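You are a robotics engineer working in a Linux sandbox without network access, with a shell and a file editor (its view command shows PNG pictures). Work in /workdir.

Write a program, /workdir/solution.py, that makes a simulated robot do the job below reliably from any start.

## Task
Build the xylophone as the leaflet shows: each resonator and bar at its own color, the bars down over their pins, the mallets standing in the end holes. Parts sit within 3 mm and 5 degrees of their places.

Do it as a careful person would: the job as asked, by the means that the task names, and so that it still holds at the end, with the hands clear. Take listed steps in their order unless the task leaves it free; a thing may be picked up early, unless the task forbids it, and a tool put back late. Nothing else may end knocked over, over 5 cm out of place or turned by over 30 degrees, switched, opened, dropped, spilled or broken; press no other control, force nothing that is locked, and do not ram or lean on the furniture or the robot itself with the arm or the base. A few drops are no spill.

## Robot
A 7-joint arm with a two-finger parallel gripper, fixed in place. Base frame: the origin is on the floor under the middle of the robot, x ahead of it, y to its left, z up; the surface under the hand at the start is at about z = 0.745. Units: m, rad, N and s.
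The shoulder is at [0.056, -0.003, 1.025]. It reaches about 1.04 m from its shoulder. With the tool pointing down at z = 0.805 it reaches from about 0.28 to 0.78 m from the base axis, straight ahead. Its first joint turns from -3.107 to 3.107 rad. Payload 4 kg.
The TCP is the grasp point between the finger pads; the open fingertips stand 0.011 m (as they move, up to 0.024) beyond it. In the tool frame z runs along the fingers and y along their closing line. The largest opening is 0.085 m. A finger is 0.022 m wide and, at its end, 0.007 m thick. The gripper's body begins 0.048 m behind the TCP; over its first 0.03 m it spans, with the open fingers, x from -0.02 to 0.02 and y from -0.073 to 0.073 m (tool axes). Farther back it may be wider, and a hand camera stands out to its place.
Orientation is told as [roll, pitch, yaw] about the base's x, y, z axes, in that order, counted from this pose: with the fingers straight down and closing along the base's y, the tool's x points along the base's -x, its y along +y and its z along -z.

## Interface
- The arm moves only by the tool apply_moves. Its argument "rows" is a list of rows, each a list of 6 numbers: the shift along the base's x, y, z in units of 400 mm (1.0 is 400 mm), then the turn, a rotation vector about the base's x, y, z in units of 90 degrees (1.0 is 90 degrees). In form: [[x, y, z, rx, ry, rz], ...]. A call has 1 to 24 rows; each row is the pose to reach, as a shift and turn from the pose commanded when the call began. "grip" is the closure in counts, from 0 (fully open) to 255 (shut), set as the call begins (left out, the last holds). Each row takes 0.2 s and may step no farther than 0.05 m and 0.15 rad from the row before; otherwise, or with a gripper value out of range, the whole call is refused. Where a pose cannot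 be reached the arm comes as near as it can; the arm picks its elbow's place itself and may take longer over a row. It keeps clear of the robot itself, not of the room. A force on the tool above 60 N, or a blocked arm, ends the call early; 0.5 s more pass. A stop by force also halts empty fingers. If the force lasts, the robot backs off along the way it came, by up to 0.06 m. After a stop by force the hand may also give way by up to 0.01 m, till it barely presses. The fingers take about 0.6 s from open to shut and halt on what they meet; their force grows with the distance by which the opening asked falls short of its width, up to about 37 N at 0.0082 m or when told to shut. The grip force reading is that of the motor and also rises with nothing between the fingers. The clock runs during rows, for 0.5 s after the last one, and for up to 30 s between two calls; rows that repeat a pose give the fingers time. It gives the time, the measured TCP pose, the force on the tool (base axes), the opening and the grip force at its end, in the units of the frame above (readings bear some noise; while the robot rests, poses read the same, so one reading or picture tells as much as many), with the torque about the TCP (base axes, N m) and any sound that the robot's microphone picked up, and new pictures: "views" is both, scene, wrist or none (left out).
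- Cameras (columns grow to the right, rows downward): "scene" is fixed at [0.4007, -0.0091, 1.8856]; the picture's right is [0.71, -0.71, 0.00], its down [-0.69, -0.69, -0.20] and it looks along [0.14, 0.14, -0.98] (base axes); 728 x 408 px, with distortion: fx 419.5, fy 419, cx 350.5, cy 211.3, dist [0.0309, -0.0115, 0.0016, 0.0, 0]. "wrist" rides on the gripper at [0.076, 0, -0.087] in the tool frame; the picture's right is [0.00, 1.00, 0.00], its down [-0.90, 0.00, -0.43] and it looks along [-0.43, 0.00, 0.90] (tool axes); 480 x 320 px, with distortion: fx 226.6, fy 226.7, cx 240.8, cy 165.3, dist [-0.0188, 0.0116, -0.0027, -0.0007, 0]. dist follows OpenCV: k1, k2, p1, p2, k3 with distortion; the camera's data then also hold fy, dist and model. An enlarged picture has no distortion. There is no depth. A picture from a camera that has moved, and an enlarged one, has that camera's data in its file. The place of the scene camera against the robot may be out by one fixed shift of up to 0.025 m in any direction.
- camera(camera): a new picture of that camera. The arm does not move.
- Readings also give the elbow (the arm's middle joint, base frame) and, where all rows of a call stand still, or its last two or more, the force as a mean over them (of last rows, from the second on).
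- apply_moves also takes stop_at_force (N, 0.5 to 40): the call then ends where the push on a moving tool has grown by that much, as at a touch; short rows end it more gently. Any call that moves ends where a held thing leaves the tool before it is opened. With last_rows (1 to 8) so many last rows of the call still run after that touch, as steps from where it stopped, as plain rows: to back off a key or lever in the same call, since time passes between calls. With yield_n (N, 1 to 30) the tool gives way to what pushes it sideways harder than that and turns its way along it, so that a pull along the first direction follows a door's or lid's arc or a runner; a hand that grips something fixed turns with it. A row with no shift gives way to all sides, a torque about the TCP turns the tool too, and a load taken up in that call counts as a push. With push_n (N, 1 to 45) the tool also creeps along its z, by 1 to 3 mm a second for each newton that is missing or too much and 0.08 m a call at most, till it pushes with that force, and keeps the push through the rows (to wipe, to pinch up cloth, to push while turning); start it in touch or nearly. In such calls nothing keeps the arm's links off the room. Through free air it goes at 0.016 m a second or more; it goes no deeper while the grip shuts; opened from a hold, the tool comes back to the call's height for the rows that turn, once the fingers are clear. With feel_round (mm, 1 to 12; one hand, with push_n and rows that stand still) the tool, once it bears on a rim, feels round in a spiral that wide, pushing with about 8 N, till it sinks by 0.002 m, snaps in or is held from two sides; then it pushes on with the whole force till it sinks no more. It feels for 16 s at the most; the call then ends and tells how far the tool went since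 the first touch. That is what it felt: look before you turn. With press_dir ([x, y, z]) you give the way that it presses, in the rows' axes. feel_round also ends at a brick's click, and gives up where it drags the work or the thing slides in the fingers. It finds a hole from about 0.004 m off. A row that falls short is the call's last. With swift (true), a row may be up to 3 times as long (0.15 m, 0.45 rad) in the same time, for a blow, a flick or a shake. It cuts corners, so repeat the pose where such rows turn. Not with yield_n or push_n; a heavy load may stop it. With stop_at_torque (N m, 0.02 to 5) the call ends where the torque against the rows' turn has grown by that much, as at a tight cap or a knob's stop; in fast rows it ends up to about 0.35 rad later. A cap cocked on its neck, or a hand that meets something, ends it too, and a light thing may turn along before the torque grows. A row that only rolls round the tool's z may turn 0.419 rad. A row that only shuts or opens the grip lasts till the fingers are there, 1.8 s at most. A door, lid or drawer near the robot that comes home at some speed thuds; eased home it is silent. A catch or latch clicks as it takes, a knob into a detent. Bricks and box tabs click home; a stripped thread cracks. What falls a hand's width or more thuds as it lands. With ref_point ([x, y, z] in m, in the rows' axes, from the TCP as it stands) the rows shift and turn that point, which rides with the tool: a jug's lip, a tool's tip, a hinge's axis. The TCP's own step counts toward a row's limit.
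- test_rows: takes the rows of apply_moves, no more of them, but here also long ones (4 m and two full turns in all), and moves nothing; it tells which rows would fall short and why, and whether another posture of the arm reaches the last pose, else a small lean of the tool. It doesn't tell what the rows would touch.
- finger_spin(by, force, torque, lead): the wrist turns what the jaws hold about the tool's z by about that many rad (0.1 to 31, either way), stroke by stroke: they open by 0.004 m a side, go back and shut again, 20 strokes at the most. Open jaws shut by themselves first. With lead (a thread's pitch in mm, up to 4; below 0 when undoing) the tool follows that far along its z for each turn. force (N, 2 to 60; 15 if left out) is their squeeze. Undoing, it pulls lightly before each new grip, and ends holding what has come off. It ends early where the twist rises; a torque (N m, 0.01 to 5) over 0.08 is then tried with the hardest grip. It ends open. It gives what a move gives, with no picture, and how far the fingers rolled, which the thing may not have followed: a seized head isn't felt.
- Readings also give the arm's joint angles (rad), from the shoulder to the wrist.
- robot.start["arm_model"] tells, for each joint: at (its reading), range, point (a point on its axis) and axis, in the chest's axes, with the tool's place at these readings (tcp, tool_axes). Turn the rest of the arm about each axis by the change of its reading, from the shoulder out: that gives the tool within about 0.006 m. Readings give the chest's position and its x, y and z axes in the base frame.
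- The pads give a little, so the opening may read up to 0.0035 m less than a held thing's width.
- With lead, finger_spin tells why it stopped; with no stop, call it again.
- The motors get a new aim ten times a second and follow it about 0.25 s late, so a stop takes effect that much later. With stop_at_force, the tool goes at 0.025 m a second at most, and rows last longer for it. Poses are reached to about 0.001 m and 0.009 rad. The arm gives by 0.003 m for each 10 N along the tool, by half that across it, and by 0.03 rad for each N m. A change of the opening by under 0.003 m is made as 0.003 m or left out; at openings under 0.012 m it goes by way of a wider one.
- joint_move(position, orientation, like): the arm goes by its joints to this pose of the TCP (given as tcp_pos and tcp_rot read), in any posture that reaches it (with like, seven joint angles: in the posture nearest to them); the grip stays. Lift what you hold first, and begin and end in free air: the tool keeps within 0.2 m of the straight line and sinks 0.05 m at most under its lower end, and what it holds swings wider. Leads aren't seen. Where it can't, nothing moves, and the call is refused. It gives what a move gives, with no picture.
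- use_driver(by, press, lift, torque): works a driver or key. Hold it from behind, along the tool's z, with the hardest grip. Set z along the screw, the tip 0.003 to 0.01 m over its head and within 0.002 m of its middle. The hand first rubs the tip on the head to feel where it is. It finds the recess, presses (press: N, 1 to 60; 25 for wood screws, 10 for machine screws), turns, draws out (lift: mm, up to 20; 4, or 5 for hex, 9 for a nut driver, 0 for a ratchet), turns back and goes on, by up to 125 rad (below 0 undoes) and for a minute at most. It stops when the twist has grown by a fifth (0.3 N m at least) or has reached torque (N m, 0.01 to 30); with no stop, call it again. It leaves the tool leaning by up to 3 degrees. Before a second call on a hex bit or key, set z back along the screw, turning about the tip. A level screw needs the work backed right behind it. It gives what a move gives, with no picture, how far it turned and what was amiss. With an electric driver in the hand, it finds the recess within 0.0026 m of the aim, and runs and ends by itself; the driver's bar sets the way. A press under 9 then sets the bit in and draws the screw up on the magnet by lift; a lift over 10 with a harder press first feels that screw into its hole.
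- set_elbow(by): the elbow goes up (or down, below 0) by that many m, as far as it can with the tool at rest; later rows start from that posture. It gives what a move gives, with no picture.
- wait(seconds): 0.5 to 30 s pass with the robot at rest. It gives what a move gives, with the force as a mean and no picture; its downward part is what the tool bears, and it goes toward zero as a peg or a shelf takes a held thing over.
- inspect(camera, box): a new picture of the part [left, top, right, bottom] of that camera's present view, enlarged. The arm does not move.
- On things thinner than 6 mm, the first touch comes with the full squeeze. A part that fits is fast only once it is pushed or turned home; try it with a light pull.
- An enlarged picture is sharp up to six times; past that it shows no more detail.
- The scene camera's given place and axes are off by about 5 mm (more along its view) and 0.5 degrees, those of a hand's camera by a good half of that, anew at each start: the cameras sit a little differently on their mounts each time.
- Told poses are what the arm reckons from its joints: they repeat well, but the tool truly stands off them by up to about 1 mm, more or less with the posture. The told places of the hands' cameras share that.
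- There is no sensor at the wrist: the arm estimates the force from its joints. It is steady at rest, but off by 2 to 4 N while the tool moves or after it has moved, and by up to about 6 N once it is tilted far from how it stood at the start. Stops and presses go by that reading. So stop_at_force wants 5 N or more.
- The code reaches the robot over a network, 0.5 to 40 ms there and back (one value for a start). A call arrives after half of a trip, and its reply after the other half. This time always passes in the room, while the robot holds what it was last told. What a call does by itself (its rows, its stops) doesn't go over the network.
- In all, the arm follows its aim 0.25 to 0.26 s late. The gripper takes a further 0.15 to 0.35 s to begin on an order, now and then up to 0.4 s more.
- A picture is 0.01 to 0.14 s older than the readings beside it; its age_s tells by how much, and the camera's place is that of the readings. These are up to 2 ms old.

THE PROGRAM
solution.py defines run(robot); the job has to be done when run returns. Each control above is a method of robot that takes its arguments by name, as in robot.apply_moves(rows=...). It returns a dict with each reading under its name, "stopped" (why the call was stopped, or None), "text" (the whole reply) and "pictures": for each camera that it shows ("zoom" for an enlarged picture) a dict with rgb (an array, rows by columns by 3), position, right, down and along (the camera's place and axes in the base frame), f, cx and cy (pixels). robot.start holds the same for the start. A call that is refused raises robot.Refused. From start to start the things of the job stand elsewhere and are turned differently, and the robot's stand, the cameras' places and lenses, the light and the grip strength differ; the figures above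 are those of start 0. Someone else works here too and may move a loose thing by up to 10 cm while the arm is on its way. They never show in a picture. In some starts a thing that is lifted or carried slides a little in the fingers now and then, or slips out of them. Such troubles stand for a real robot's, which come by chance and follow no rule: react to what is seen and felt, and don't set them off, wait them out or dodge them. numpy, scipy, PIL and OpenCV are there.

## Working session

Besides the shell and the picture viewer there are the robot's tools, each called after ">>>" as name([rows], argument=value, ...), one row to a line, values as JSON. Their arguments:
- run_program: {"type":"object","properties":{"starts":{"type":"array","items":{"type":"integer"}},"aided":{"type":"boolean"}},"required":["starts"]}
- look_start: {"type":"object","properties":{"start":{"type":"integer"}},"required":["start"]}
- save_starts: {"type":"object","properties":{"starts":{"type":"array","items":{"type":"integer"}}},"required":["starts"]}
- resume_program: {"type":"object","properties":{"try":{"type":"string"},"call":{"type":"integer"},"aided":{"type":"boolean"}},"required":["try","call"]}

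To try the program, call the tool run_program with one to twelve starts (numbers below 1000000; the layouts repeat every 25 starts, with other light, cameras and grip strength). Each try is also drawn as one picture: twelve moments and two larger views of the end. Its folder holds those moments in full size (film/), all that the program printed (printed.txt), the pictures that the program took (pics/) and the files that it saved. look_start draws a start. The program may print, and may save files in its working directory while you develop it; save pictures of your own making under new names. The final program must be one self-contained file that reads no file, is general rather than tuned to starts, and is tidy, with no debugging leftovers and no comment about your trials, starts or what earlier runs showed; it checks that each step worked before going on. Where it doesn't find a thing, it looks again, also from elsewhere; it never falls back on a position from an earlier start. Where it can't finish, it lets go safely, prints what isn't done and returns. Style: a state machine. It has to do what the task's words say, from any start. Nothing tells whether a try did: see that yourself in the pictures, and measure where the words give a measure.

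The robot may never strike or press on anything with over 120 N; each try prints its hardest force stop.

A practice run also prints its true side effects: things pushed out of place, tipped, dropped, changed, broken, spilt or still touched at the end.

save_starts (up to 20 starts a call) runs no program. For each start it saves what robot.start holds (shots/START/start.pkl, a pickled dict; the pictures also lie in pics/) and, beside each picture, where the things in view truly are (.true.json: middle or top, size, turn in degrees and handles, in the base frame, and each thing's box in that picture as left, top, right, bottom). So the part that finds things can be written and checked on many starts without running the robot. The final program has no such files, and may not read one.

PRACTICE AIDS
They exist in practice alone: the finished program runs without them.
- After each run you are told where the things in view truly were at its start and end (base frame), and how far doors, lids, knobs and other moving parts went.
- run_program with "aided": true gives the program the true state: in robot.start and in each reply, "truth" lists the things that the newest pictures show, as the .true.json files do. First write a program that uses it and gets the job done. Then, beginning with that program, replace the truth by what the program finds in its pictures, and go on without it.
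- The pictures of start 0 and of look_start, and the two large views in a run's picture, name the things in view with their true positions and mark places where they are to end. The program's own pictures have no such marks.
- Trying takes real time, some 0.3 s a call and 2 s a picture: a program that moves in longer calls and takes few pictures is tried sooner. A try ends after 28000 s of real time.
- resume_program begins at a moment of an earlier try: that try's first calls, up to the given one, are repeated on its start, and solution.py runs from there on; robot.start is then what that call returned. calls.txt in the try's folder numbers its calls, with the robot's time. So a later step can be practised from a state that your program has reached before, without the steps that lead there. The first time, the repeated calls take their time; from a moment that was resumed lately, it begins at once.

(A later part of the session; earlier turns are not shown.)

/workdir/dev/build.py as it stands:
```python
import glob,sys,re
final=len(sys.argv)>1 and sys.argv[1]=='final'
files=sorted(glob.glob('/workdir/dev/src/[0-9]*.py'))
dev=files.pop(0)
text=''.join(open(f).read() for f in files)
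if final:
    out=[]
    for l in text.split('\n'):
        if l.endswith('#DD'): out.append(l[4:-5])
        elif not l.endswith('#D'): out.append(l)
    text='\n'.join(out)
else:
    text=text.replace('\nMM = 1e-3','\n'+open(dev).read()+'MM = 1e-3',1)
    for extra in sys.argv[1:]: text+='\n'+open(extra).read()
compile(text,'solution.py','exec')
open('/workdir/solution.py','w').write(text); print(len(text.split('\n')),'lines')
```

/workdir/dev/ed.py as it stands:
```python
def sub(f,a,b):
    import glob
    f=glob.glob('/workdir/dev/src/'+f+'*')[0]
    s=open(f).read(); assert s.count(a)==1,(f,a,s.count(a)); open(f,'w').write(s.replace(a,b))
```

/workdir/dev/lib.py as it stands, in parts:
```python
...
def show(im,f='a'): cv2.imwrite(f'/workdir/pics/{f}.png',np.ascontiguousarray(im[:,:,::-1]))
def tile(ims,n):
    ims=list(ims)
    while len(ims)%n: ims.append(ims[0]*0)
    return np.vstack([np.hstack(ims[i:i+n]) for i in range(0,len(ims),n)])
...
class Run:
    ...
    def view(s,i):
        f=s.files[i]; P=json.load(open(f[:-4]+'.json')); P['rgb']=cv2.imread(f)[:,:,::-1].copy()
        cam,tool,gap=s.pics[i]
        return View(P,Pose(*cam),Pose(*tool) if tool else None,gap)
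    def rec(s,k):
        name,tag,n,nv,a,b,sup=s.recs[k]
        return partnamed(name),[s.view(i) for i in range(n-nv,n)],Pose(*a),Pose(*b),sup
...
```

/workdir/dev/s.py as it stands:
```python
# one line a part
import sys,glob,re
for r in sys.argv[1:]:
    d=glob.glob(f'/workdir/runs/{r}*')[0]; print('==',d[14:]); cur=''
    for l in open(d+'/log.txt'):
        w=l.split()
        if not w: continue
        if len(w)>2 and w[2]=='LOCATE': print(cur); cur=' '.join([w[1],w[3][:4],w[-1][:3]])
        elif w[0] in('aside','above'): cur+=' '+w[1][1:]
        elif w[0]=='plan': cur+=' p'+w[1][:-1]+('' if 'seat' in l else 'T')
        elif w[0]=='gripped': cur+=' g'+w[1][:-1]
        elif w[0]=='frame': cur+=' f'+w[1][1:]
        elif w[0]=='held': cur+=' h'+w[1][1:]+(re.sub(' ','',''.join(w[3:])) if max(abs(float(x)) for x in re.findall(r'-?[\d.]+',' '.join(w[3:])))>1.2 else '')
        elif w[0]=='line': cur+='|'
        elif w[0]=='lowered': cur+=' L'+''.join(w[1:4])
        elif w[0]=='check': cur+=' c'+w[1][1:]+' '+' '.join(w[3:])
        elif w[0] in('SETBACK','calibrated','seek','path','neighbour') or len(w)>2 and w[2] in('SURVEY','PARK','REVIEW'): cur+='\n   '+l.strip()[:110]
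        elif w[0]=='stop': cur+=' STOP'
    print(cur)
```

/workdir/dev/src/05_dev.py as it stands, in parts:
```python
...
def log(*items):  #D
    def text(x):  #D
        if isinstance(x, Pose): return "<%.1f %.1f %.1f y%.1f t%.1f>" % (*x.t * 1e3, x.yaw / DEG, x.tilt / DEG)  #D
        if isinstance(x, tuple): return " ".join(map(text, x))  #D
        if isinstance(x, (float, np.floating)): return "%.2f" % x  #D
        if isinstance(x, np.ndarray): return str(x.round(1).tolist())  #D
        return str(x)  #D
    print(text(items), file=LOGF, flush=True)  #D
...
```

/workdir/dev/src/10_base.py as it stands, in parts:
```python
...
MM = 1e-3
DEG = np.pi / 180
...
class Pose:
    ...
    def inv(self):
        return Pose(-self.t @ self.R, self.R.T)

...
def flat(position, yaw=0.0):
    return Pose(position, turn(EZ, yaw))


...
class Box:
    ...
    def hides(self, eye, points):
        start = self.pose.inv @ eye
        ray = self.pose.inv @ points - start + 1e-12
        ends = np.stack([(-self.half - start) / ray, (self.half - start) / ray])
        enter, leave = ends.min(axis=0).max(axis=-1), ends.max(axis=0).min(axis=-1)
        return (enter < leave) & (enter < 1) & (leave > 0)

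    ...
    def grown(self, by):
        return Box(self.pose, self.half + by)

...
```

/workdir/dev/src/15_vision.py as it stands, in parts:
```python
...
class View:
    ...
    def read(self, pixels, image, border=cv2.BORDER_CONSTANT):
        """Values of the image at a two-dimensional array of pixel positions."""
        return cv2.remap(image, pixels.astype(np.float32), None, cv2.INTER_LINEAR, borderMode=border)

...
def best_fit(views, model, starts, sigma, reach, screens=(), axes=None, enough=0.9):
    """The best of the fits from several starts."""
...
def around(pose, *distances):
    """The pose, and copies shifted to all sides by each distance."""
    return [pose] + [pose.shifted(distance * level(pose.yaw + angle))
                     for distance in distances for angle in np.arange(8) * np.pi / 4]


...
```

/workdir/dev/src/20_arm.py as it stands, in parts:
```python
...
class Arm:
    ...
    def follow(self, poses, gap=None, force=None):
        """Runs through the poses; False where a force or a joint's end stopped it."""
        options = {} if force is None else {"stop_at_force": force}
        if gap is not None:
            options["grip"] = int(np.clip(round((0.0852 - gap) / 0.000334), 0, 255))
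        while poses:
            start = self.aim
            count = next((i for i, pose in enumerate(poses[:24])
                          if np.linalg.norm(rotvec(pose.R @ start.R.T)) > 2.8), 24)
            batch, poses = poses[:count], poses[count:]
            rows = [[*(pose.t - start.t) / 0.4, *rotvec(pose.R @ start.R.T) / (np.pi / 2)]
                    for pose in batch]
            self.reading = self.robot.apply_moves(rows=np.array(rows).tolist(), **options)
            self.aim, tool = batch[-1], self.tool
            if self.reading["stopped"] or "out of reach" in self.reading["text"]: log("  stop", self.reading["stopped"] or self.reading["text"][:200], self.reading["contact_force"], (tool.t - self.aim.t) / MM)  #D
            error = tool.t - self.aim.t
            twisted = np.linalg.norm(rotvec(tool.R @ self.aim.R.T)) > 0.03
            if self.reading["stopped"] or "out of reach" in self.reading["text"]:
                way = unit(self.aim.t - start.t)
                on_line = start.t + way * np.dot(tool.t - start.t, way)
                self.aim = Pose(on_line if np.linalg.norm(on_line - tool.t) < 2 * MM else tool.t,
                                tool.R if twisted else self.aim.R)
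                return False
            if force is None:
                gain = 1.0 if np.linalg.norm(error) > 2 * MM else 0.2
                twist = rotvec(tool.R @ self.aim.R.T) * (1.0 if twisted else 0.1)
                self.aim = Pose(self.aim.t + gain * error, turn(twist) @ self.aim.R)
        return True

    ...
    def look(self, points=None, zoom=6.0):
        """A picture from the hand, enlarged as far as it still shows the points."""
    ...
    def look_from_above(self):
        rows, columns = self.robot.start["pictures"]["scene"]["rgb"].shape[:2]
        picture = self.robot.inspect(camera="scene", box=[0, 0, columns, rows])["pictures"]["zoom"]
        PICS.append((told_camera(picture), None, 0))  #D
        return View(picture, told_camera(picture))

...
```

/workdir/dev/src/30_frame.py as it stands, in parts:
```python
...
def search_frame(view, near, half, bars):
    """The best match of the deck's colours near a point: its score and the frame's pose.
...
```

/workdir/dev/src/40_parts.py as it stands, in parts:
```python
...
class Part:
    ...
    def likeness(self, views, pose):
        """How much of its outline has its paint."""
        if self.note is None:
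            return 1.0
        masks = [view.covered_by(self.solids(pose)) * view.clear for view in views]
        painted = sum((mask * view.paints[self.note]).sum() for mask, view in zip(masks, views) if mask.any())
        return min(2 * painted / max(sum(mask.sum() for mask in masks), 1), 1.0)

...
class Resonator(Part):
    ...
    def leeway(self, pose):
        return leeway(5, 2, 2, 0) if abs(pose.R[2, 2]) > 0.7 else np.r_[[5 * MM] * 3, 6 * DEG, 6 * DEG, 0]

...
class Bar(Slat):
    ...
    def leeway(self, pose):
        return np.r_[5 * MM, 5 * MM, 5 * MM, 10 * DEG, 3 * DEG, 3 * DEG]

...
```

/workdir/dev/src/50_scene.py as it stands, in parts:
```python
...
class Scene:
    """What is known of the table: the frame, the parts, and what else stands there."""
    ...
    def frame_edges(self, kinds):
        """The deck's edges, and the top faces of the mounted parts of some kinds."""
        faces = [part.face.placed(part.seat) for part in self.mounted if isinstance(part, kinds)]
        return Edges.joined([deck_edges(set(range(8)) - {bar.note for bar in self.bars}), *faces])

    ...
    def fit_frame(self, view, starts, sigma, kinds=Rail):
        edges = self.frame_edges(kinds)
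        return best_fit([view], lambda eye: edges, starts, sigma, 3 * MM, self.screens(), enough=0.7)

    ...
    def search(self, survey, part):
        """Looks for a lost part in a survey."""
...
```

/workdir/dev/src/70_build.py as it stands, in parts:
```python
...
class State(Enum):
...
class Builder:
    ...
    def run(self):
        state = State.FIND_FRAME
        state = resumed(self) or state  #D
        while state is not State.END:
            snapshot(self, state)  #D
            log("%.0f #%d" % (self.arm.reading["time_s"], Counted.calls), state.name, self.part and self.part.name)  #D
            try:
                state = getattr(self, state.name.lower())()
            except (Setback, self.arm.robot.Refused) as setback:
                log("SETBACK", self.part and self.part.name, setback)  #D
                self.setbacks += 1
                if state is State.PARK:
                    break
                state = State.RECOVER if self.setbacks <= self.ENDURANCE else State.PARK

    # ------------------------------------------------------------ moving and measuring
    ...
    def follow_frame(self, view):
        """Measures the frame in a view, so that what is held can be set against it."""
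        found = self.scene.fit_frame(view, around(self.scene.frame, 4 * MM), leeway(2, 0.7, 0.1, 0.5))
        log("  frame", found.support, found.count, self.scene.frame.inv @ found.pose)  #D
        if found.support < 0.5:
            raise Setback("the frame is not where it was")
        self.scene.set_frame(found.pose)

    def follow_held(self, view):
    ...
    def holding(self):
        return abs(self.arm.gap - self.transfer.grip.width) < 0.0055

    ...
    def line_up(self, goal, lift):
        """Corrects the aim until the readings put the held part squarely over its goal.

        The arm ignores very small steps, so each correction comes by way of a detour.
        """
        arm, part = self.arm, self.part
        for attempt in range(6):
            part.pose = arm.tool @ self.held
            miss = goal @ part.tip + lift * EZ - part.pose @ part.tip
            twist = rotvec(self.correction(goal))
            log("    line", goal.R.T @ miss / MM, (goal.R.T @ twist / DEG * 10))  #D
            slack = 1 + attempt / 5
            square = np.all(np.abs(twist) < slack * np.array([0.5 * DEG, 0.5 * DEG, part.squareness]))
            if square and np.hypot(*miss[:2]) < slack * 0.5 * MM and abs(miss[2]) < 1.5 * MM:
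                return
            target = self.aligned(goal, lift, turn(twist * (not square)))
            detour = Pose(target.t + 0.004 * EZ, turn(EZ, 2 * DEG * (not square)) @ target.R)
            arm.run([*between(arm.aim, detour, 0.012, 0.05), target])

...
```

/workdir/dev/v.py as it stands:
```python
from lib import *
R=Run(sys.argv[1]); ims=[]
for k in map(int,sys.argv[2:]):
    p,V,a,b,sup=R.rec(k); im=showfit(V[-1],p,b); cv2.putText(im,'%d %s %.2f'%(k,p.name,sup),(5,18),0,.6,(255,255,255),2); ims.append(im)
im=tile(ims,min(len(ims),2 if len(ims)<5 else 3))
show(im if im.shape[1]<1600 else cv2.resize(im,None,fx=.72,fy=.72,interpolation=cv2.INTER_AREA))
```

```bash
cd /workdir/dev && python3 - <<'EOF'
from ed import sub
sub('70','''                if state is State.PARK:
                    break
                state = State.RECOVER if self.setbacks <= self.ENDURANCE else State.PARK
''','''                state = State.END if state is State.PARK else State.RECOVER
            if self.setbacks > self.ENDURANCE and not self.held and state is not State.END:
                state = State.PARK
''')
sub('70','''            if found.support < 0.5:
                return State.FIND_FRAME
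''','''            if found.support < 0.5:
                self.setbacks += 1
                return State.FIND_FRAME
''')
sub('70','''        arm, part = self.arm, self.part
        arm.look()  #D
        arm.look_from_above()  #D
        if self.held and self.holding():
''','''        arm, part = self.arm, self.part
        arm.look()  #D
        arm.look_from_above()  #D
        if self.held and self.holding() and self.setbacks <= self.ENDURANCE + 1:
''')
s=open('s.py').read()
s=s.replace("elif w[0] in('SETBACK','calibrated','seek','path','neighbour') or len(w)>2 and w[2] in('SURVEY','PARK','REVIEW')","elif w[0] in('SETBACK','calibrated','seek','path','doubt') or len(w)>2 and w[2] in('SURVEY','PARK','SEARCH','FIND_FRAME','SET_DOWN')")
open('s.py','w').write(s)
EOF
cat > q.py <<'EOF'
# only what is unusual
import sys,glob,re
for r in sys.argv[1:]:
  for d in sorted(glob.glob(f'/workdir/runs/{r}*')):
    L=open(d+'/log.txt').read().split('\n'); print('==',d[14:],open(d+'/printed.txt').read().strip()[-200:]); st=''; nsurv=0; low={}; inS=False
    for l in L:
        w=l.split()
        if not w: continue
        if len(w)>2 and w[1][0]=='#':
            st=' '.join(w[1:2]+[w[2][:4]]+[x[:4] for x in w[3:]]); inS=w[2]=='SURVEY' and nsurv==0; nsurv+=w[2]=='SURVEY'
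            if w[2] in('SURVEY','SEARCH','FIND_FRAME','SET_DOWN') and not inS and w[1]!='#0' or w[2]=='PARK': print('  ',w[0]+'s',st)
        elif w[0]=='search':
            m=re.search(r'([\d.]+) (\d+) ([\d.]+) <',l)
            if not inS or not m or float(m.group(3))<.55: print('    ',l.strip()[:100])
        elif w[0] in('SETBACK','doubt','path'): print('  ',st,'|',l.strip()[:100])
        elif w[0]=='stop': print('  ',st,'| stop',l[8:75],l[l.find('['):][:60])
        elif w[0] in('aside','above','frame','held','check'):
            v=float(w[2] if w[0]=='above' else w[1])
            if v<low.get(w[0],(9,))[0]: low[w[0]]=(v,st)
            if w[0]=='held' and max(abs(float(x)) for x in re.findall(r'-?[\d.]+',' '.join(w[3:])))>2.5: print('  ',st,'|',l.strip())
            if w[0]=='check':
                x=[float(t) for t in re.findall(r'-?[\d.]+',' '.join(w[3:]))]
                if 'mall' in st: low['m'+st[:4]]=(x[4],'%.0fmm'%((x[0]**2+x[1]**2)**.5))
                elif max(map(abs,x[:3]))>1.6 or x[4]>1.5: print('  ',st,'|',l.strip())
    print('   low:',' '.join(f'{k} {v[0]} ({v[1].split()[0]})' for k,v in low.items()))
EOF
python3 build.py
```

```text
1896 lines
```

>>> run_program(starts=[101,104,108,109])

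```text
start 101: the program ran to its end; ended at 646 s after 394 calls; force stops 0; side effects: none; picture: runs/028_start101/film.png
truly, at the start (base frame, m): xylophone frame middle [0.604, 0.008, 0.793], turned -87.0 degrees; red resonator middle [0.486, -0.313, 0.795], turned -90.0 degrees; red xylophone bar middle [0.475, 0.353, 0.761], turned -3.0 degrees; orange resonator middle [0.424, -0.202, 0.781], turned -92.0 degrees; orange xylophone bar middle [0.6, 0.339, 0.761], turned -3.0 degrees; yellow resonator middle [0.544, -0.313, 0.787], turned -90.0 degrees; yellow xylophone bar middle [0.349, 0.35, 0.761], turned -3.0 degrees; green resonator middle [0.37, -0.257, 0.785], turned -90.0 degrees; green xylophone bar middle [0.559, 0.349, 0.761], turned -3.0 degrees; teal resonator middle [0.428, -0.313, 0.781], turned -90.0 degrees; teal xylophone bar middle [0.432, 0.346, 0.761], turned -3.0 degrees; blue resonator middle [0.544, -0.257, 0.778], turned -90.0 degrees; blue xylophone bar middle [0.643, 0.345, 0.761], turned -3.0 degrees; purple resonator middle [0.37, -0.313, 0.776], turned -90.0 degrees; purple xylophone bar middle [0.516, 0.343, 0.761], turned -3.0 degrees; pink resonator middle [0.477, -0.202, 0.764], turned -173.0 degrees
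truly, at the end (base frame, m): xylophone frame middle [0.604, 0.008, 0.793], turned -87.0 degrees; red xylophone bar middle [0.597, 0.15, 0.853], turned -87.0 degrees; orange xylophone bar middle [0.599, 0.11, 0.853], turned -87.0 degrees; yellow resonator middle [0.601, 0.068, 0.809], turned 4.0 degrees; yellow xylophone bar middle [0.6, 0.068, 0.853], turned -86.0 degrees; green resonator middle [0.603, 0.028, 0.811], turned 7.0 degrees; green xylophone bar middle [0.603, 0.028, 0.853], turned -87.0 degrees; teal resonator middle [0.606, -0.013, 0.815], turned -86.0 degrees; teal xylophone bar middle [0.605, -0.011, 0.853], turned -86.0 degrees; blue resonator middle [0.609, -0.053, 0.818], turned 167.0 degrees; blue xylophone bar middle [0.607, -0.051, 0.853], turned -86.0 degrees; purple resonator middle [0.61, -0.093, 0.82], turned -100.0 degrees; purple xylophone bar middle [0.609, -0.09, 0.853], turned -86.0 degrees; pink resonator middle [0.612, -0.133, 0.821], turned 160.0 degrees; pink xylophone bar middle [0.613, -0.132, 0.853], turned -86.0 degrees; pin rail middle [0.562, 0.006, 0.848], turned -87.0 degrees
The xylophone is built.

start 104: the program ran to its end; ended at 1021 s after 644 calls; force stops 0; side effects: none; picture: runs/028_start104/film.png
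truly, at the start (base frame, m): xylophone frame middle [0.546, -0.04, 0.793], turned -93.0 degrees; red resonator middle [0.489, -0.366, 0.795], turned -92.0 degrees; red xylophone bar middle [0.496, 0.307, 0.761], turned 3.0 degrees; orange resonator middle [0.399, -0.254, 0.781], turned -122.0 degrees; orange xylophone bar middle [0.622, 0.305, 0.761], turned 3.0 degrees; yellow resonator middle [0.547, -0.368, 0.787], turned -92.0 degrees; yellow xylophone bar middle [0.36, 0.208, 0.761], turned -6.0 degrees; green resonator middle [0.375, -0.307, 0.785], turned -92.0 degrees; green xylophone bar middle [0.579, 0.311, 0.761], turned 3.0 degrees; teal resonator middle [0.431, -0.365, 0.781], turned -92.0 degrees; teal xylophone bar middle [0.454, 0.296, 0.761], turned 3.0 degrees; blue resonator middle [0.549, -0.312, 0.778], turned -92.0 degrees; blue xylophone bar middle [0.663, 0.315, 0.761], turned 3.0 degrees; purple resonator middle [0.373, -0.363, 0.776], turned -92.0 degrees; purple xylophone bar middle [0.538, 0.301, 0.761], turned 3.0 degrees; pink resonator middle [0.491, -0.31, 0.774], turned -92.0 degrees
truly, at the end (base frame, m): xylophone frame middle [0.546, -0.04, 0.793], turned -93.0 degrees; red xylophone bar middle [0.554, 0.102, 0.853], turned -93.0 degrees; orange xylophone bar middle [0.551, 0.062, 0.853], turned -93.0 degrees; yellow resonator middle [0.55, 0.021, 0.809], turned -4.0 degrees; yellow xylophone bar middle [0.55, 0.022, 0.853], turned -93.0 degrees; green resonator middle [0.548, -0.018, 0.811], turned -4.0 degrees; green xylophone bar middle [0.548, -0.018, 0.853], turned -93.0 degrees; teal resonator middle [0.546, -0.06, 0.815], turned -93.0 degrees; teal xylophone bar middle [0.546, -0.057, 0.853], turned -93.0 degrees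; blue resonator middle [0.544, -0.101, 0.818], turned -5.0 degrees; blue xylophone bar middle [0.544, -0.097, 0.853], turned -93.0 degrees; purple resonator middle [0.541, -0.141, 0.82], turned -109.0 degrees; purple xylophone bar middle [0.541, -0.137, 0.853], turned -93.0 degrees; pink resonator middle [0.539, -0.18, 0.821], turned -126.0 degrees; pink xylophone bar middle [0.539, -0.179, 0.853], turned -93.0 degrees; pin rail middle [0.588, -0.041, 0.848], turned 87.0 degrees
Not mounted: mallet

start 108: the program ran to its end; ended at 1084 s after 700 calls; force stops 0; side effects: none; picture: runs/028_start108/film.png
truly, at the start (base frame, m): xylophone frame middle [0.56, -0.05, 0.793], turned -82.0 degrees; red resonator middle [0.486, -0.363, 0.795], turned -90.0 degrees; red xylophone bar middle [0.487, 0.302, 0.761], turned 4.0 degrees; orange resonator middle [0.399, -0.252, 0.781], turned 139.0 degrees; orange xylophone bar middle [0.614, 0.302, 0.761], turned 4.0 degrees; yellow resonator middle [0.544, -0.363, 0.787], turned -90.0 degrees; yellow xylophone bar middle [0.362, 0.285, 0.761], turned 4.0 degrees; green resonator middle [0.37, -0.307, 0.785], turned -90.0 degrees; green xylophone bar middle [0.571, 0.308, 0.761], turned 4.0 degrees; teal resonator middle [0.428, -0.363, 0.781], turned -90.0 degrees; teal xylophone bar middle [0.446, 0.291, 0.761], turned 4.0 degrees; blue resonator middle [0.544, -0.307, 0.778], turned -90.0 degrees; blue xylophone bar middle [0.687, 0.255, 0.759], turned -5.0 degrees; purple resonator middle [0.37, -0.363, 0.776], turned -90.0 degrees; purple xylophone bar middle [0.53, 0.297, 0.761], turned 4.0 degrees; pink resonator middle [0.486, -0.307, 0.774], turned -90.0 degrees
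truly, at the end (base frame, m): xylophone frame middle [0.56, -0.049, 0.793], turned -82.0 degrees; red resonator middle [0.542, 0.09, 0.801], turned -37.0 degrees; red xylophone bar middle [0.542, 0.091, 0.853], turned -83.0 degrees; orange resonator middle [0.547, 0.05, 0.805], turned 118.0 degrees; orange xylophone bar middle [0.546, 0.052, 0.853], turned -83.0 degrees; yellow resonator middle [0.552, 0.009, 0.809], turned -97.0 degrees; yellow xylophone bar middle [0.552, 0.01, 0.853], turned -82.0 degrees; green resonator middle [0.558, -0.03, 0.811], turned -93.0 degrees; green xylophone bar middle [0.557, -0.028, 0.853], turned -82.0 degrees; teal resonator middle [0.563, -0.07, 0.815], turned -96.0 degrees; teal xylophone bar middle [0.562, -0.067, 0.853], turned -83.0 degrees; blue resonator middle [0.568, -0.109, 0.818], turned 170.0 degrees; blue xylophone bar middle [0.567, -0.107, 0.853], turned -83.0 degrees; purple resonator middle [0.574, -0.149, 0.82], turned -96.0 degrees; purple xylophone bar middle [0.572, -0.146, 0.853], turned -82.0 degrees; pink resonator middle [0.579, -0.188, 0.821], turned -113.0 degrees
The xylophone is built.

start 109: the program ran to its end; ended at 525 s after 305 calls; force stops 0; side effects: none; picture: runs/028_start109/film.png
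truly, at the start (base frame, m): xylophone frame middle [0.631, -0.156, 0.793], turned -88.0 degrees; red resonator middle [0.536, -0.463, 0.795], turned -90.0 degrees; red xylophone bar middle [0.527, 0.179, 0.761], turned -1.0 degrees; orange resonator middle [0.494, -0.356, 0.781], turned 76.0 degrees; orange xylophone bar middle [0.653, 0.169, 0.761], turned -1.0 degrees; yellow resonator middle [0.594, -0.463, 0.787], turned -90.0 degrees; yellow xylophone bar middle [0.401, 0.173, 0.761], turned -1.0 degrees; green resonator middle [0.42, -0.407, 0.785], turned -90.0 degrees; green xylophone bar middle [0.611, 0.178, 0.761], turned -1.0 degrees; teal resonator middle [0.478, -0.463, 0.781], turned -90.0 degrees; teal xylophone bar middle [0.485, 0.171, 0.761], turned -1.0 degrees; blue resonator middle [0.594, -0.407, 0.778], turned -90.0 degrees; blue xylophone bar middle [0.695, 0.176, 0.761], turned -1.0 degrees; purple resonator middle [0.42, -0.463, 0.776], turned -90.0 degrees; purple xylophone bar middle [0.569, 0.17, 0.761], turned -1.0 degrees; pink resonator middle [0.536, -0.407, 0.774], turned -90.0 degrees
truly, at the end (base frame, m): xylophone frame middle [0.631, -0.156, 0.793], turned -88.0 degrees; red resonator middle [0.627, -0.016, 0.801], turned -42.0 degrees; red xylophone bar middle [0.527, 0.179, 0.761], turned -1.0 degrees; orange resonator middle [0.628, -0.057, 0.805], turned 63.0 degrees; orange xylophone bar middle [0.653, 0.169, 0.761], turned -1.0 degrees; yellow resonator middle [0.594, -0.463, 0.787], turned -90.0 degrees; yellow xylophone bar middle [0.401, 0.173, 0.761], turned -1.0 degrees; green resonator middle [0.631, -0.137, 0.811], turned -57.0 degrees; green xylophone bar middle [0.611, 0.178, 0.761], turned -1.0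 degrees; teal resonator middle [0.478, -0.463, 0.781], turned -90.0 degrees; teal xylophone bar middle [0.485, 0.171, 0.761], turned -1.0 degrees; blue resonator middle [0.594, -0.407, 0.778], turned -90.0 degrees; blue xylophone bar middle [0.695, 0.176, 0.761], turned -1.0 degrees; purple resonator middle [0.42, -0.463, 0.776], turned -90.0 degrees; purple xylophone bar middle [0.569, 0.17, 0.761], turned -1.0 degrees; pink resonator middle [0.536, -0.407, 0.774], turned -90.0 degrees
Not mounted: yellow resonator, teal resonator, blue resonator, purple resonator, pink resonator, pin rail, pin rail, red bar, orange bar, yellow bar, green bar, teal bar, blue bar, purple bar, pink bar, mallet, mallet
```

```bash
cd /workdir/dev; python3 q.py 028 029 030 031
```

```text
== 028_start101 The xylophone is built.
   #351 MOUN mall | stop topped in row 8: the force on the tool changed by as much as was as [-1.1, 0.6, 1.4] [-2.4, -0.8, 35.8]
   #351 MOUN mall | stop topped in row 9: the force on the tool changed by as much as was as [-0.8, -0.5, 0.0] [-3.5, -1.1, 35.1]
   640s #391 PARK None
   low: aside 0.72 (#372) above 0.7 (#34) frame 0.65 (#340) held 0.77 (#331) check 0.84 (#323) m#371 1.6 (5mm) m#386 3.2 (9mm)
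== 028_start104 Not mounted: mallet
   #336 REVI pink bar | doubt pink bar 0.90 68 <0.2 -2.1 -1.3 y-0.0 t1.2>
   580s #340 SEAR pink bar
   #340 SEAR pink bar | doubt mallet 0.45 50 <0.3 0.2 0.0 y0.0 t0.4>
     search pink bar 0.92 250 0.92 <539.8 -178.7 852.5 y-3.0 t0.5>
   #392 MOUN mall | stop topped in row 8: the force on the tool changed by as much as was as [1.1, 1.6, 1.1] [-2.8, 0.9, 36.8]
   #392 MOUN mall | stop topped in row 6: the force on the tool changed by as much as was as [0.8, 1.5, 3.2] [-2.7, 0.6, 36.5]
   #392 MOUN mall | stop topped in row 7: the force on the tool changed by as much as was as [-0.1, 0.8, 0.7] [-3.0, 0.5, 36.7]
   #392 MOUN mall | stop topped in row 8: the force on the tool changed by as much as was as [0.1, 2.2, 2.2] [-2.6, 0.7, 37.1]
   #392 MOUN mall | stop topped in row 7: the force on the tool changed by as much as was as [0.6, -0.4, 1.6] [-3.4, 1.0, 36.0]
   #392 MOUN mall | SETBACK mallet the part did not go home
   #430 RECO mall | stop topped in row 18: the force on the tool changed by as much as was a [1.3, -0.8, 1.2] [-1.2, 0.7, 33.6]
   713s #440 SEAR mall
     search mallet 0.24 218 0.24 <535.9 -217.6 1008.1 y-17.6 t0.5>
   721s #446 SURV mall
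     search mallet 0.44 115 0.44 <536.5 -216.0 1008.9 y-17.6 t0.9>
   #465 LOCA mall | SETBACK mallet the part is not where it was
   767s #474 SEAR mall
     search mallet 0.22 130 0.22 <359.3 -272.5 935.0 y0.1 t3.8>
   775s #480 SURV mall
     search mallet 0.28 84 0.23 <696.0 15.6 934.5 y-92.9 t2.0>
   801s #499 SURV mall
   #499 SURV mall | stop ime_s: 820.4 4
   #499 SURV mall | SETBACK mallet the arm was stopped on its way
   #506 RECO mall | stop ime_s: 821.4 4
   825s #513 SEAR mall
     search mallet 0.22 218 0.18 <538.1 -215.9 1009.1 y-17.6 t1.0>
   833s #519 SURV mall
   #519 SURV mall | stop ime_s: 839.7 7
   #519 SURV mall | SETBACK mallet the arm was stopped on its way
   #521 RECO mall | stop ime_s: 840.9 9
   846s #528 SEAR mall
     search mallet 0.22 131 0.22 <361.5 -271.9 935.1 y0.1 t3.3>
   855s #534 SURV mall
     search mallet 0.21 97 0.20 <707.6 -4.8 934.6 y-92.9 t3.3>
   882s #553 SURV mall
   #553 SURV mall | stop ime_s: 895.4 4
   #553 SURV mall | SETBACK mallet the arm was stopped on its way
   #556 RECO mall | stop ime_s: 896.4 4
   902s #563 SEAR mall
     search mallet 0.19 128 0.19 <360.4 -270.8 934.5 y0.0 t2.6>
   910s #569 SURV mall
   #569 SURV mall | stop ime_s: 920.8 8
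   #569 SURV mall | SETBACK mallet the arm was stopped on its way
   #575 RECO mall | stop ime_s: 923.2 2
   928s #582 SEAR mall
     search mallet 0.17 126 0.17 <359.3 -306.8 935.1 y-0.0 t0.8>
   936s #588 SURV mall
   #588 SURV mall | stop ime_s: 947.9 9
   #588 SURV mall | SETBACK mallet the arm was stopped on its way
   #594 RECO mall | stop ime_s: 949.1 1
   953s #601 SEAR mall
     search mallet 0.21 126 0.21 <359.5 -273.7 932.7 y0.0 t0.3>
   961s #607 SURV mall
   #607 SURV mall | stop ime_s: 967.1 1
   #607 SURV mall | SETBACK mallet the arm was stopped on its way
   #609 RECO mall | stop ime_s: 968.1 1
   974s #616 SEAR mall
     search mallet 0.20 130 0.20 <359.3 -271.2 934.8 y0.0 t3.4>
   982s #622 SURV mall
     search mallet 0.24 86 0.20 <698.4 9.9 934.4 y-92.9 t3.9>
   1009s #641 PARK mall
   low: aside 0.27 (#465) above 0.52 (#385) frame 0.71 (#296) held 0.44 (#392) check 0.77 (#362) m#384 1.2 (4mm)
== 028_start108 The xylophone is built.
   #5 CALI None | SETBACK None the frame is not where it was
   23s #12 FIND None
   #165 MOUN pink reso | stop topped in row 9: the force on the tool changed by as much as was as [-1.3, -0.1, 0.5] [0.4, 0.3, 24.4]
   #276 MOUN gree bar | stop topped in row 12: the force on the tool changed by as much as was a [-0.8, 1.0, 1.4] [0.1, 0.4, 0.9]
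   530s #312 SET_ blue bar
   #312 SET_ blue bar | stop topped in row 11: the force on the tool changed by as much as was a [0.5, -0.6, 1.0] [0.2, -0.5, 4.0]
   #365 REVI pink bar | doubt pink bar 0.90 68 <0.4 -2.4 -0.8 y0.1 t0.6>
   626s #369 SEAR pink bar
     search pink bar 0.90 250 0.90 <578.8 -188.0 852.3 y8.0 t0.4>
   #390 REVI pink bar | doubt pink bar 0.91 69 <0.8 -2.5 -0.1 y0.1 t0.4>
   659s #394 SEAR pink bar
   #394 SEAR pink bar | doubt mallet 0.59 123 <-0.2 -0.0 -0.6 y-0.0 t0.1>
     search pink bar 0.90 250 0.90 <579.4 -187.9 852.7 y8.0 t0.6>
   #415 REVI pink bar | doubt pink bar 0.90 68 <0.3 -2.5 -0.8 y0.1 t0.2>
   692s #419 SEAR pink bar
   #419 SEAR pink bar | doubt mallet 0.55 47 <0.1 -0.2 -0.0 y-0.0 t0.1>
   #419 SEAR pink bar | doubt mallet 0.59 125 <-0.1 -0.2 -0.4 y0.0 t0.1>
     search pink bar 0.91 250 0.91 <578.9 -187.6 852.3 y8.1 t0.4>
   #442 REVI pink bar | doubt pink bar 0.91 69 <1.2 -2.5 -0.3 y0.2 t0.2>
   730s #446 SEAR pink bar
   #446 SEAR pink bar | doubt mallet 0.56 48 <0.1 -0.1 -0.0 y0.0 t0.2>
   #446 SEAR pink bar | doubt mallet 0.57 123 <-0.0 -0.2 -0.6 y0.0 t0.0>
     search pink bar 0.88 250 0.88 <579.5 -187.7 853.0 y8.0 t0.5>
   #467 REVI pink bar | doubt yellow bar 0.90 106 <-0.2 -2.5 0.9 y-0.0 t1.0>
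   #467 REVI pink bar | doubt pink bar 0.90 68 <0.7 -2.4 -0.6 y0.1 t0.1>
   765s #471 SEAR pink bar
     search yellow bar 0.90 250 0.90 <552.2 10.2 852.8 y7.9 t0.1>
     search pink bar 0.91 92 0.63 <579.2 -188.2 852.7 y8.2 t1.0>
   #495 REVI pink bar | doubt pink bar 0.88 69 <1.2 -2.5 -0.3 y0.3 t0.3>
   803s #499 SEAR pink bar
   #499 SEAR pink bar | doubt mallet 0.59 124 <0.0 -0.1 -0.4 y0.0 t0.2>
     search pink bar 0.91 250 0.91 <579.8 -187.8 852.5 y8.3 t0.6>
   #520 REVI pink bar | doubt pink bar 0.91 69 <0.1 -2.5 -1.1 y0.3 t0.3>
   837s #524 SEAR pink bar
   #524 SEAR pink bar | doubt mallet 0.59 49 <0.1 -0.2 0.0 y-0.0 t0.1>
   #524 SEAR pink bar | doubt mallet 0.55 122 <0.2 -0.3 -0.4 y-0.0 t0.0>
     search pink bar 0.90 250 0.90 <578.1 -188.1 852.4 y8.2 t0.7>
   #545 REVI pink bar | doubt pink bar 0.88 68 <0.3 -2.5 -0.8 y0.2 t0.3>
   871s #549 SEAR pink bar
   #549 SEAR pink bar | doubt mallet 0.59 123 <0.1 0.0 -0.5 y0.0 t0.1>
     search pink bar 0.90 250 0.90 <578.8 -188.0 852.5 y8.1 t0.6>
   #570 REVI pink bar | doubt pink bar 0.91 69 <0.9 -2.4 -0.8 y0.2 t0.4>
   904s #574 SEAR pink bar
     search pink bar 0.90 250 0.90 <579.0 -187.9 852.6 y7.7 t0.7>
   #595 REVI pink bar | doubt pink bar 0.90 69 <1.0 -2.2 -0.8 y0.2 t0.1>
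   937s #599 SEAR pink bar
   #599 SEAR pink bar | doubt mallet 0.57 47 <0.3 0.2 0.0 y-0.0 t0.1>
     search pink bar 0.90 250 0.90 <579.2 -187.4 852.3 y8.1 t0.5>
   #612 MOUN pink bar | held 0.59 60 [7.8, -0.9, 0.9] [-0.3, 1.9, -0.3]
   #612 MOUN pink bar | held 0.53 60 [-8.0, -0.1, -0.0] [0.1, 0.1, 0.1]
   #612 MOUN pink bar | stop topped in row 11: the force on the tool changed by as much as was a [0.0, -0.7, 0.2] [0.6, 0.3, 8.1]
   #612 MOUN pink bar | held 0.73 70 [-0.1, 0.6, 4.6] [0.2, 2.1, -0.3]
   #612 MOUN pink bar | stop topped in row 12: the force on the tool changed by as much as was a [-1.3, -1.1, 2.8] [0.1, 0.1, 2.9]
   #628 REVI pink bar | doubt pink bar 0.90 68 <1.7 -2.0 -0.1 y0.5 t0.8>
   981s #632 SEAR pink bar
   #632 SEAR pink bar | doubt mallet 0.56 47 <0.3 0.1 0.0 y-0.0 t0.1>
   #632 SEAR pink bar | doubt mallet 0.58 125 <0.1 -0.2 -0.2 y0.0 t0.3>
     search pink bar 0.91 250 0.91 <578.8 -188.1 852.2 y8.0 t0.5>
   1078s #697 PARK None
   low: aside 0.74 (#143) above 0.72 (#126) frame 0.6 (#365) held 0.53 (#612) check 0.83 (#389) m#676 3.4 (10mm) m#692 1.3 (4mm)
== 028_start109 ow resonator, teal resonator, blue resonator, purple resonator, pink resonator, pin rail, pin rail, red bar, orange bar, yellow bar, green bar, teal bar, blue bar, purple bar, pink bar, mallet, mallet
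   #5 CALI None | SETBACK None the frame is not where it was
   31s #16 FIND None
   #19 CALI None | SETBACK None the frame is not where it was
   55s #30 FIND None
   #33 CALI None | SETBACK None the frame is not where it was
   79s #44 FIND None
   #47 CALI None | SETBACK None the frame is not where it was
   103s #58 FIND None
   #61 CALI None | SETBACK None the frame is not where it was
   127s #72 FIND None
   #134 LOCA yell reso | SETBACK yellow resonator the part is not where it was
   270s #143 SEAR yell reso
     search yellow resonator 0.89 192 0.67 <593.9 -463.4 817.8 y-0.0 t0.9>
   #149 LOCA yell reso | SETBACK yellow resonator the part is not where it was
   291s #158 SEAR yell reso
     search yellow resonator 0.85 192 0.54 <594.0 -463.3 817.5 y-0.0 t0.7>
   #164 LOCA yell reso | SETBACK yellow resonator the part is not where it was
   311s #173 SEAR yell reso
     search yellow resonator 0.85 192 0.40 <594.0 -463.4 817.6 y-0.0 t0.7>
   #194 LOCA yell reso | SETBACK yellow resonator the part is not where it was
   357s #203 SEAR yell reso
     search yellow resonator 0.90 192 0.34 <594.0 -463.4 817.3 y-0.0 t0.9>
   366s #209 SURV yell reso
     search yellow resonator 0.84 199 0.34 <593.9 -463.5 817.2 y-0.0 t1.2>
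   392s #228 SURV yell reso
     search yellow resonator 0.89 188 0.37 <594.0 -463.6 817.7 y-88.4 t1.9>
   #248 LOCA yell reso | SETBACK yellow resonator the part is not where it was
   443s #257 SEAR yell reso
     search yellow resonator 0.91 190 0.27 <594.0 -463.4 817.3 y-0.0 t1.6>
   452s #263 SURV yell reso
     search yellow resonator 0.76 225 0.22 <594.1 -463.4 817.7 y-0.0 t1.0>
   478s #282 SURV yell reso
     search yellow resonator 0.29 240 0.29 <591.2 -460.6 755.4 y91.6 t179.4>
   513s #302 PARK yell reso
   low: aside 0.75 (#179) above 0.79 (#104) frame 0.94 (#118) held 0.9 (#111) check 0.9 (#133)
```

```bash
cd /workdir/dev && head -12 /workdir/runs/028_start109/log.txt; grep -A4 "#134" /workdir/runs/028_start109/log.txt; grep -B1 -A1 "calibrated" /workdir/runs/028*/log.txt | grep calibrated; python3 - <<'EOF'
from lib import *
R=Run('028_start109'); ks=[k for k,r in enumerate(R.recs) if r[0].startswith('yellow')]
i=R.recs[ks[0]][2]-1
ims=[cv2.resize(R.view(j).rgb,(480,320)) for j in (1,2,3,4,5,i)]
show(tile(ims,3))
p,V,a,b,sup=R.rec(ks[0]); print(sup,p.likeness(V,b))
EOF
```

```text
0 #0 FIND_FRAME None
  seek 0.76 0.97 304 <635.5 -159.7 833.1 y-88.8 t0.0>
13 #5 CALIBRATE None
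SETBACK None the frame is not where it was
28 #13 RECOVER None
31 #16 FIND_FRAME None
  seek 0.79 0.97 304 <635.3 -159.5 833.0 y-88.8 t0.0>
37 #19 CALIBRATE None
SETBACK None the frame is not where it was
52 #27 RECOVER None
55 #30 FIND_FRAME None
  seek 0.79 0.97 304 <635.3 -159.3 833.2 y-88.8 t0.0>
258 #134 CHOOSE orange resonator
258 #134 LOCATE yellow resonator
  aside 0.80 74 <-0.4 0.5 -0.8 y-0.0 t0.9>
SETBACK yellow resonator the part is not where it was
262 #136 RECOVER yellow resonator
264 #139 REVIEW yellow resonator
/workdir/runs/028_start101/log.txt:  calibrated 0.71 [1.6, 0.1, -0.3] <603.3 8.4 829.8 y-86.7 t0.0>
/workdir/runs/028_start104/log.txt:  calibrated 0.41 [0.1, 2.1, 4.8] <545.8 -39.5 830.2 y-92.9 t0.0>
/workdir/runs/028_start108/log.txt:  calibrated 0.47 [0.3, 0.0, 5.1] <559.9 -49.2 830.3 y-82.4 t0.0>
/workdir/runs/028_start109/log.txt:  calibrated 0.43 [-0.9, 3.2, 4.6] <630.5 -156.2 829.7 y-88.4 t0.0>
0.8046904802322388 0.2633049
```

View /workdir/pics/a.png

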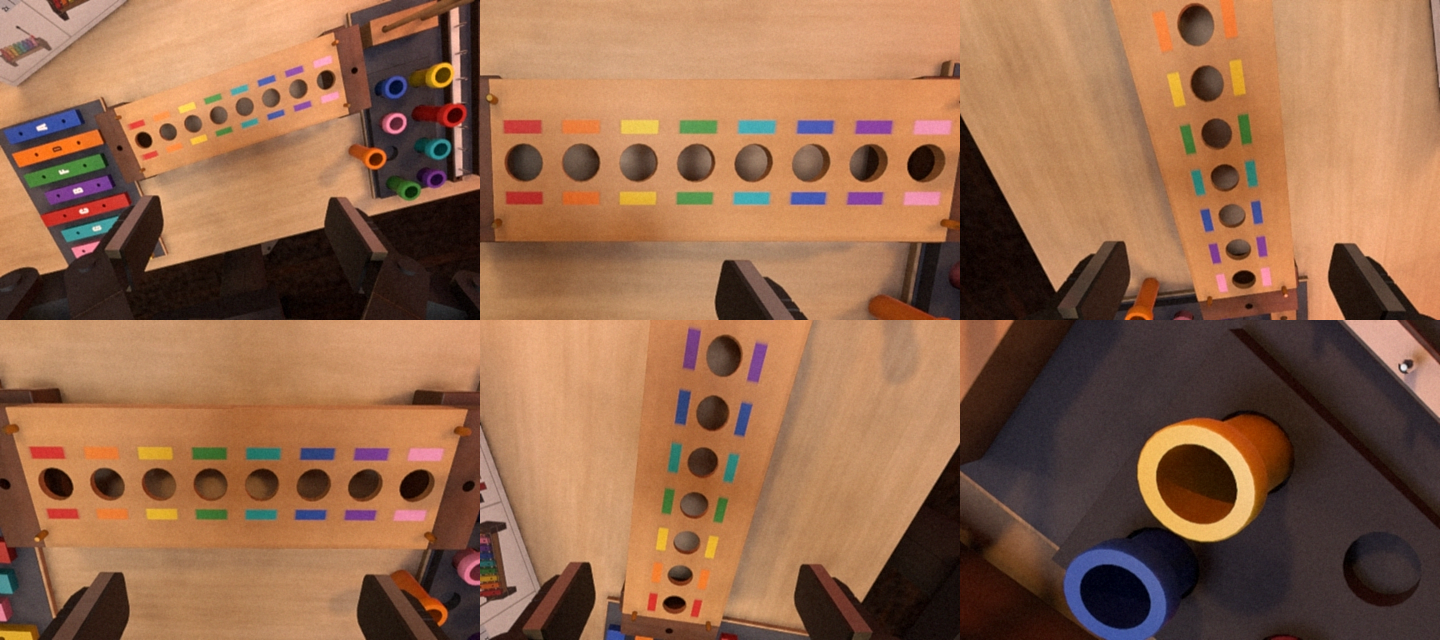

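```bash
cd /workdir/dev && python3 - <<'EOF'
from lib import *
R=Run('028_start109'); s=Scene(); F=flat((.6355,-.1597,.8331),-88.8*DEG); s.frame=F
for j in (2,3,4,5):
    v=R.view(j); t=time.time()
    f=s.fit_frame(v,around(F,5*MM,10*MM,15*MM),leeway(5,4,0,2)); f2=s.fit_frame(v,[f.pose],leeway(5,5,2,2)); log(j,f.support,F.inv@f.pose,f2.support,F.inv@f2.pose,time.time()-t)
    sc,g=search_frame(v,F.t,.25,[]); f=s.fit_frame(v,around(g,4*MM),leeway(5,5,1,2)); log('   ',sc,F.inv@g,f.support,f.count,F.inv@f.pose)
EOF
```

```text
2 1.00 <-2.2 -1.3 0.9 y0.0 t0.0> 1.00 <-2.2 -1.3 0.9 y0.0 t0.4> 0.03
    0.77 <0.0 0.0 -3.1 y-1.2 t0.0> 0.00 0 <0.0 0.0 -3.1 y-1.2 t0.0>
3 0.99 <-8.8 -2.7 -1.1 y-0.0 t0.0> 0.99 <-8.8 -2.7 -0.6 y-0.0 t0.3> 0.09
    0.73 <-9.1 -2.8 -3.1 y-1.2 t0.0> 0.00 0 <-9.1 -2.8 -3.1 y-1.2 t0.0>
4 0.99 <-1.9 0.5 -0.9 y-0.1 t0.0> 0.99 <-2.1 0.5 -0.9 y-0.0 t0.2> 0.03
    0.77 <-3.0 0.1 -3.1 y-1.2 t0.0> 0.00 0 <-3.0 0.1 -3.1 y-1.2 t0.0>
5 0.56 <-3.9 -5.5 -0.8 y-0.0 t0.0> 0.58 <-3.8 -5.5 -0.8 y-0.0 t0.3> 0.24
    0.70 <2.9 -6.1 -3.1 y-1.2 t0.0> 0.00 0 <2.9 -6.1 -3.1 y-1.2 t0.0>
```

```bash
cd /workdir/dev && python3 - <<'EOF'
from ed import sub
sub('50','''    def screens(self, without=None):
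        """What may hide something else."""
        solids = [box for part in self.parts if part.pose and part is not without for box in part.solids()]
''','''    def screens(self, without):
        """What may hide a part."""
        solids = [box for part in self.parts if part.pose and part is not without for box in part.solids()]
''')
sub('50','''        edges = self.frame_edges(kinds)
        return best_fit([view], lambda eye: edges, starts, sigma, 3 * MM, self.screens(), enough=0.7)
''','''        edges, eye = self.frame_edges(kinds), starts[0].inv @ view.camera.t
        for part in self.mounted:
            for box in part.solids(part.seat):
                edges = edges[~box.grown(-0.3 * MM).hides(eye, edges.points)]
        screens = [box for part in self.loose if part.pose and not part.lost for box in part.solids()]
        return best_fit([view], lambda _: edges, starts, sigma, 3 * MM, screens, enough=0.75)
''')
sub('70','''part.likeness([aside], found.pose) < 0.3:''','''part.likeness([aside], found.pose) < 0.1:''')
EOF
grep -A12 "#499 SURV" /workdir/runs/028_start104/log.txt | head -8 | cut -c1-400; grep -A32 "#392 MOUNT" /workdir/runs/028_start104/log.txt | grep -v stop| cut -c1-140; python3 - <<'EOF'
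from lib import *
R=Run('028_start104'); ks=[k for k,r in enumerate(R.recs) if r[0]=='mallet']
print([(k,R.recs[k][1],round(R.recs[k][-1],2)) for k in ks])
EOF
```

```text
801 #499 SURVEY mallet
  stop time_s: 820.4
tcp_pos: [0.5817, 0.2326, 1.103]
tcp_rot: [-0.002, 0.139, 3.09]
contact_force: [0.0, 0.3, 2.7]
ft_torque: [-0.06, 0.11, 0.02]
finger_gap: 0.0847
grip_force: 0.1
656 #392 MOUNT mallet
  frame 0.75 58 <-0.3 -0.1 -0.1 y0.0 t0.0>
  held 0.47 70 [-0.0, 0.2, 0.2] [0.7, -0.4, -0.0]
  frame 0.79 55 <0.1 -0.2 -0.1 y-0.1 t0.0>
  held 0.56 70 [-0.1, 0.0, 0.2] [0.1, 0.4, 0.0]
    line [-1.7, -0.0, -0.6] [0.3, 5.0, -0.0]
    line [-0.6, 0.1, 0.5] [0.3, 5.0, -0.0]
    line [0.7, 0.2, -0.2] [0.3, 5.0, -0.0]
    line [-0.0, -0.9, -0.4] [0.3, 5.0, -0.0]
    line [0.1, 0.0, -0.1] [0.3, 5.0, -0.0]
  lowered [0.2, -0.1, 35.8] [-0.3, 5.6, 0.0] [1.1, 1.6, 1.1] 24.80
  frame 0.82 57 <-0.3 -0.1 -0.0 y-0.0 t0.0>
  held 0.50 72 [0.1, -0.0, -0.2] [0.1, 1.1, 0.0]
  frame 0.80 57 <-0.0 0.1 -0.1 y-0.0 t0.0>
  held 0.49 72 [0.1, 0.1, -0.1] [-0.1, 0.5, 0.0]
    line [-1.6, 0.0, -0.3] [0.9, 5.9, -0.0]
    line [0.5, 0.8, 0.0] [1.5, -2.7, 0.0]
    line [-0.2, 0.1, 0.0] [1.5, -2.7, -0.0]
  lowered [0.6, -0.2, 36.1] [1.5, -2.7, -0.0] [0.8, 1.5, 3.2] 24.80
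  frame 0.81 56 <0.2 0.3 -0.0 y-0.0 t0.0>
  held 0.53 72 [0.0, -0.1, -0.0] [0.0, 1.0, 0.0]
  frame 0.79 55 <-0.2 -0.3 -0.0 y0.0 t0.0>
  held 0.53 72 [0.0, 0.0, -0.1] [-0.0, 0.1, 0.0]
    line [-1.8, -0.9, -0.5] [1.3, 2.6, 0.0]
    line [0.5, 0.5, 0.9] [1.3, 2.6, 0.0]
    line [-0.2, -0.5, -0.4] [1.3, 2.6, 0.0]
  lowered [0.3, -0.0, 36.1] [1.3, 2.6, 0.0] [-0.1, 0.8, 0.7] 24.80
  frame 0.78 57 <-0.1 0.1 0.0 y-0.0 t0.0>
  held 0.55 72 [-0.0, 0.0, 0.1] [0.2, 0.9, -0.0]
  frame 0.82 57 <0.2 -0.2 -0.0 y-0.0 t0.0>
[(114, 'rest', 0.86), (115, 'rest', 0.78), (116, 'rest', 0.77), (117, 'held', 0.95), (118, 'held', 0.95), (119, 'rest', 1.0), (120, 'rest', 0.97), (121, 'rest', 0.75), (122, 'rest', 0.52), (123, 'held', 0.47), (124, 'held', 0.56), (125, 'held', 0.5), (126, 'held', 0.49), (127, 'held', 0.53), (128, 'held', 0.53), (129, 'held', 0.55), (130, 'held', 0.56), (131, 'held', 0.5), (132, 'held', 0.44), (133, 'rest', 0.27)]
```

```bash
cd /workdir/dev && python3 v.py 028_start104 121 122 123 124 ; sed -i 's/self.reading\["stopped"\] or self.reading\["text"\]\[:200\]/self.reading["stopped"] or " ".join(l for l in self.reading["text"].split("\\n") if "out of reach" in l)/' src/20_arm.py; python3 - <<'EOF'
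from lib import *
R=Run('028_start104')
for k in (120,121,122,123,124): p,V,a,b,sup=R.rec(k); log(k,a,b,(b@p.tip)*1e3)
EOF
```

```text
120 <629.8 -313.7 934.3 y-92.9 t1.7> <629.6 -313.2 933.1 y-92.9 t2.6> [634.3, -306.5, 753.3]
121 <629.6 -313.2 933.1 y-92.9 t2.6> <629.4 -313.7 934.5 y-92.9 t2.7> [634.3, -306.9, 754.7]
122 <629.4 -313.7 934.5 y-92.9 t2.7> <629.3 -313.6 934.4 y-92.9 t2.6> [634.1, -306.9, 754.6]
123 <537.6 -219.6 1033.7 y-17.9 t0.4> <537.5 -219.9 1033.5 y-17.9 t1.2> [536.5, -216.4, 853.5]
124 <537.4 -219.4 1013.8 y-17.9 t0.2> <537.3 -219.4 1013.6 y-17.9 t0.3> [538.1, -219.3, 833.6]
```

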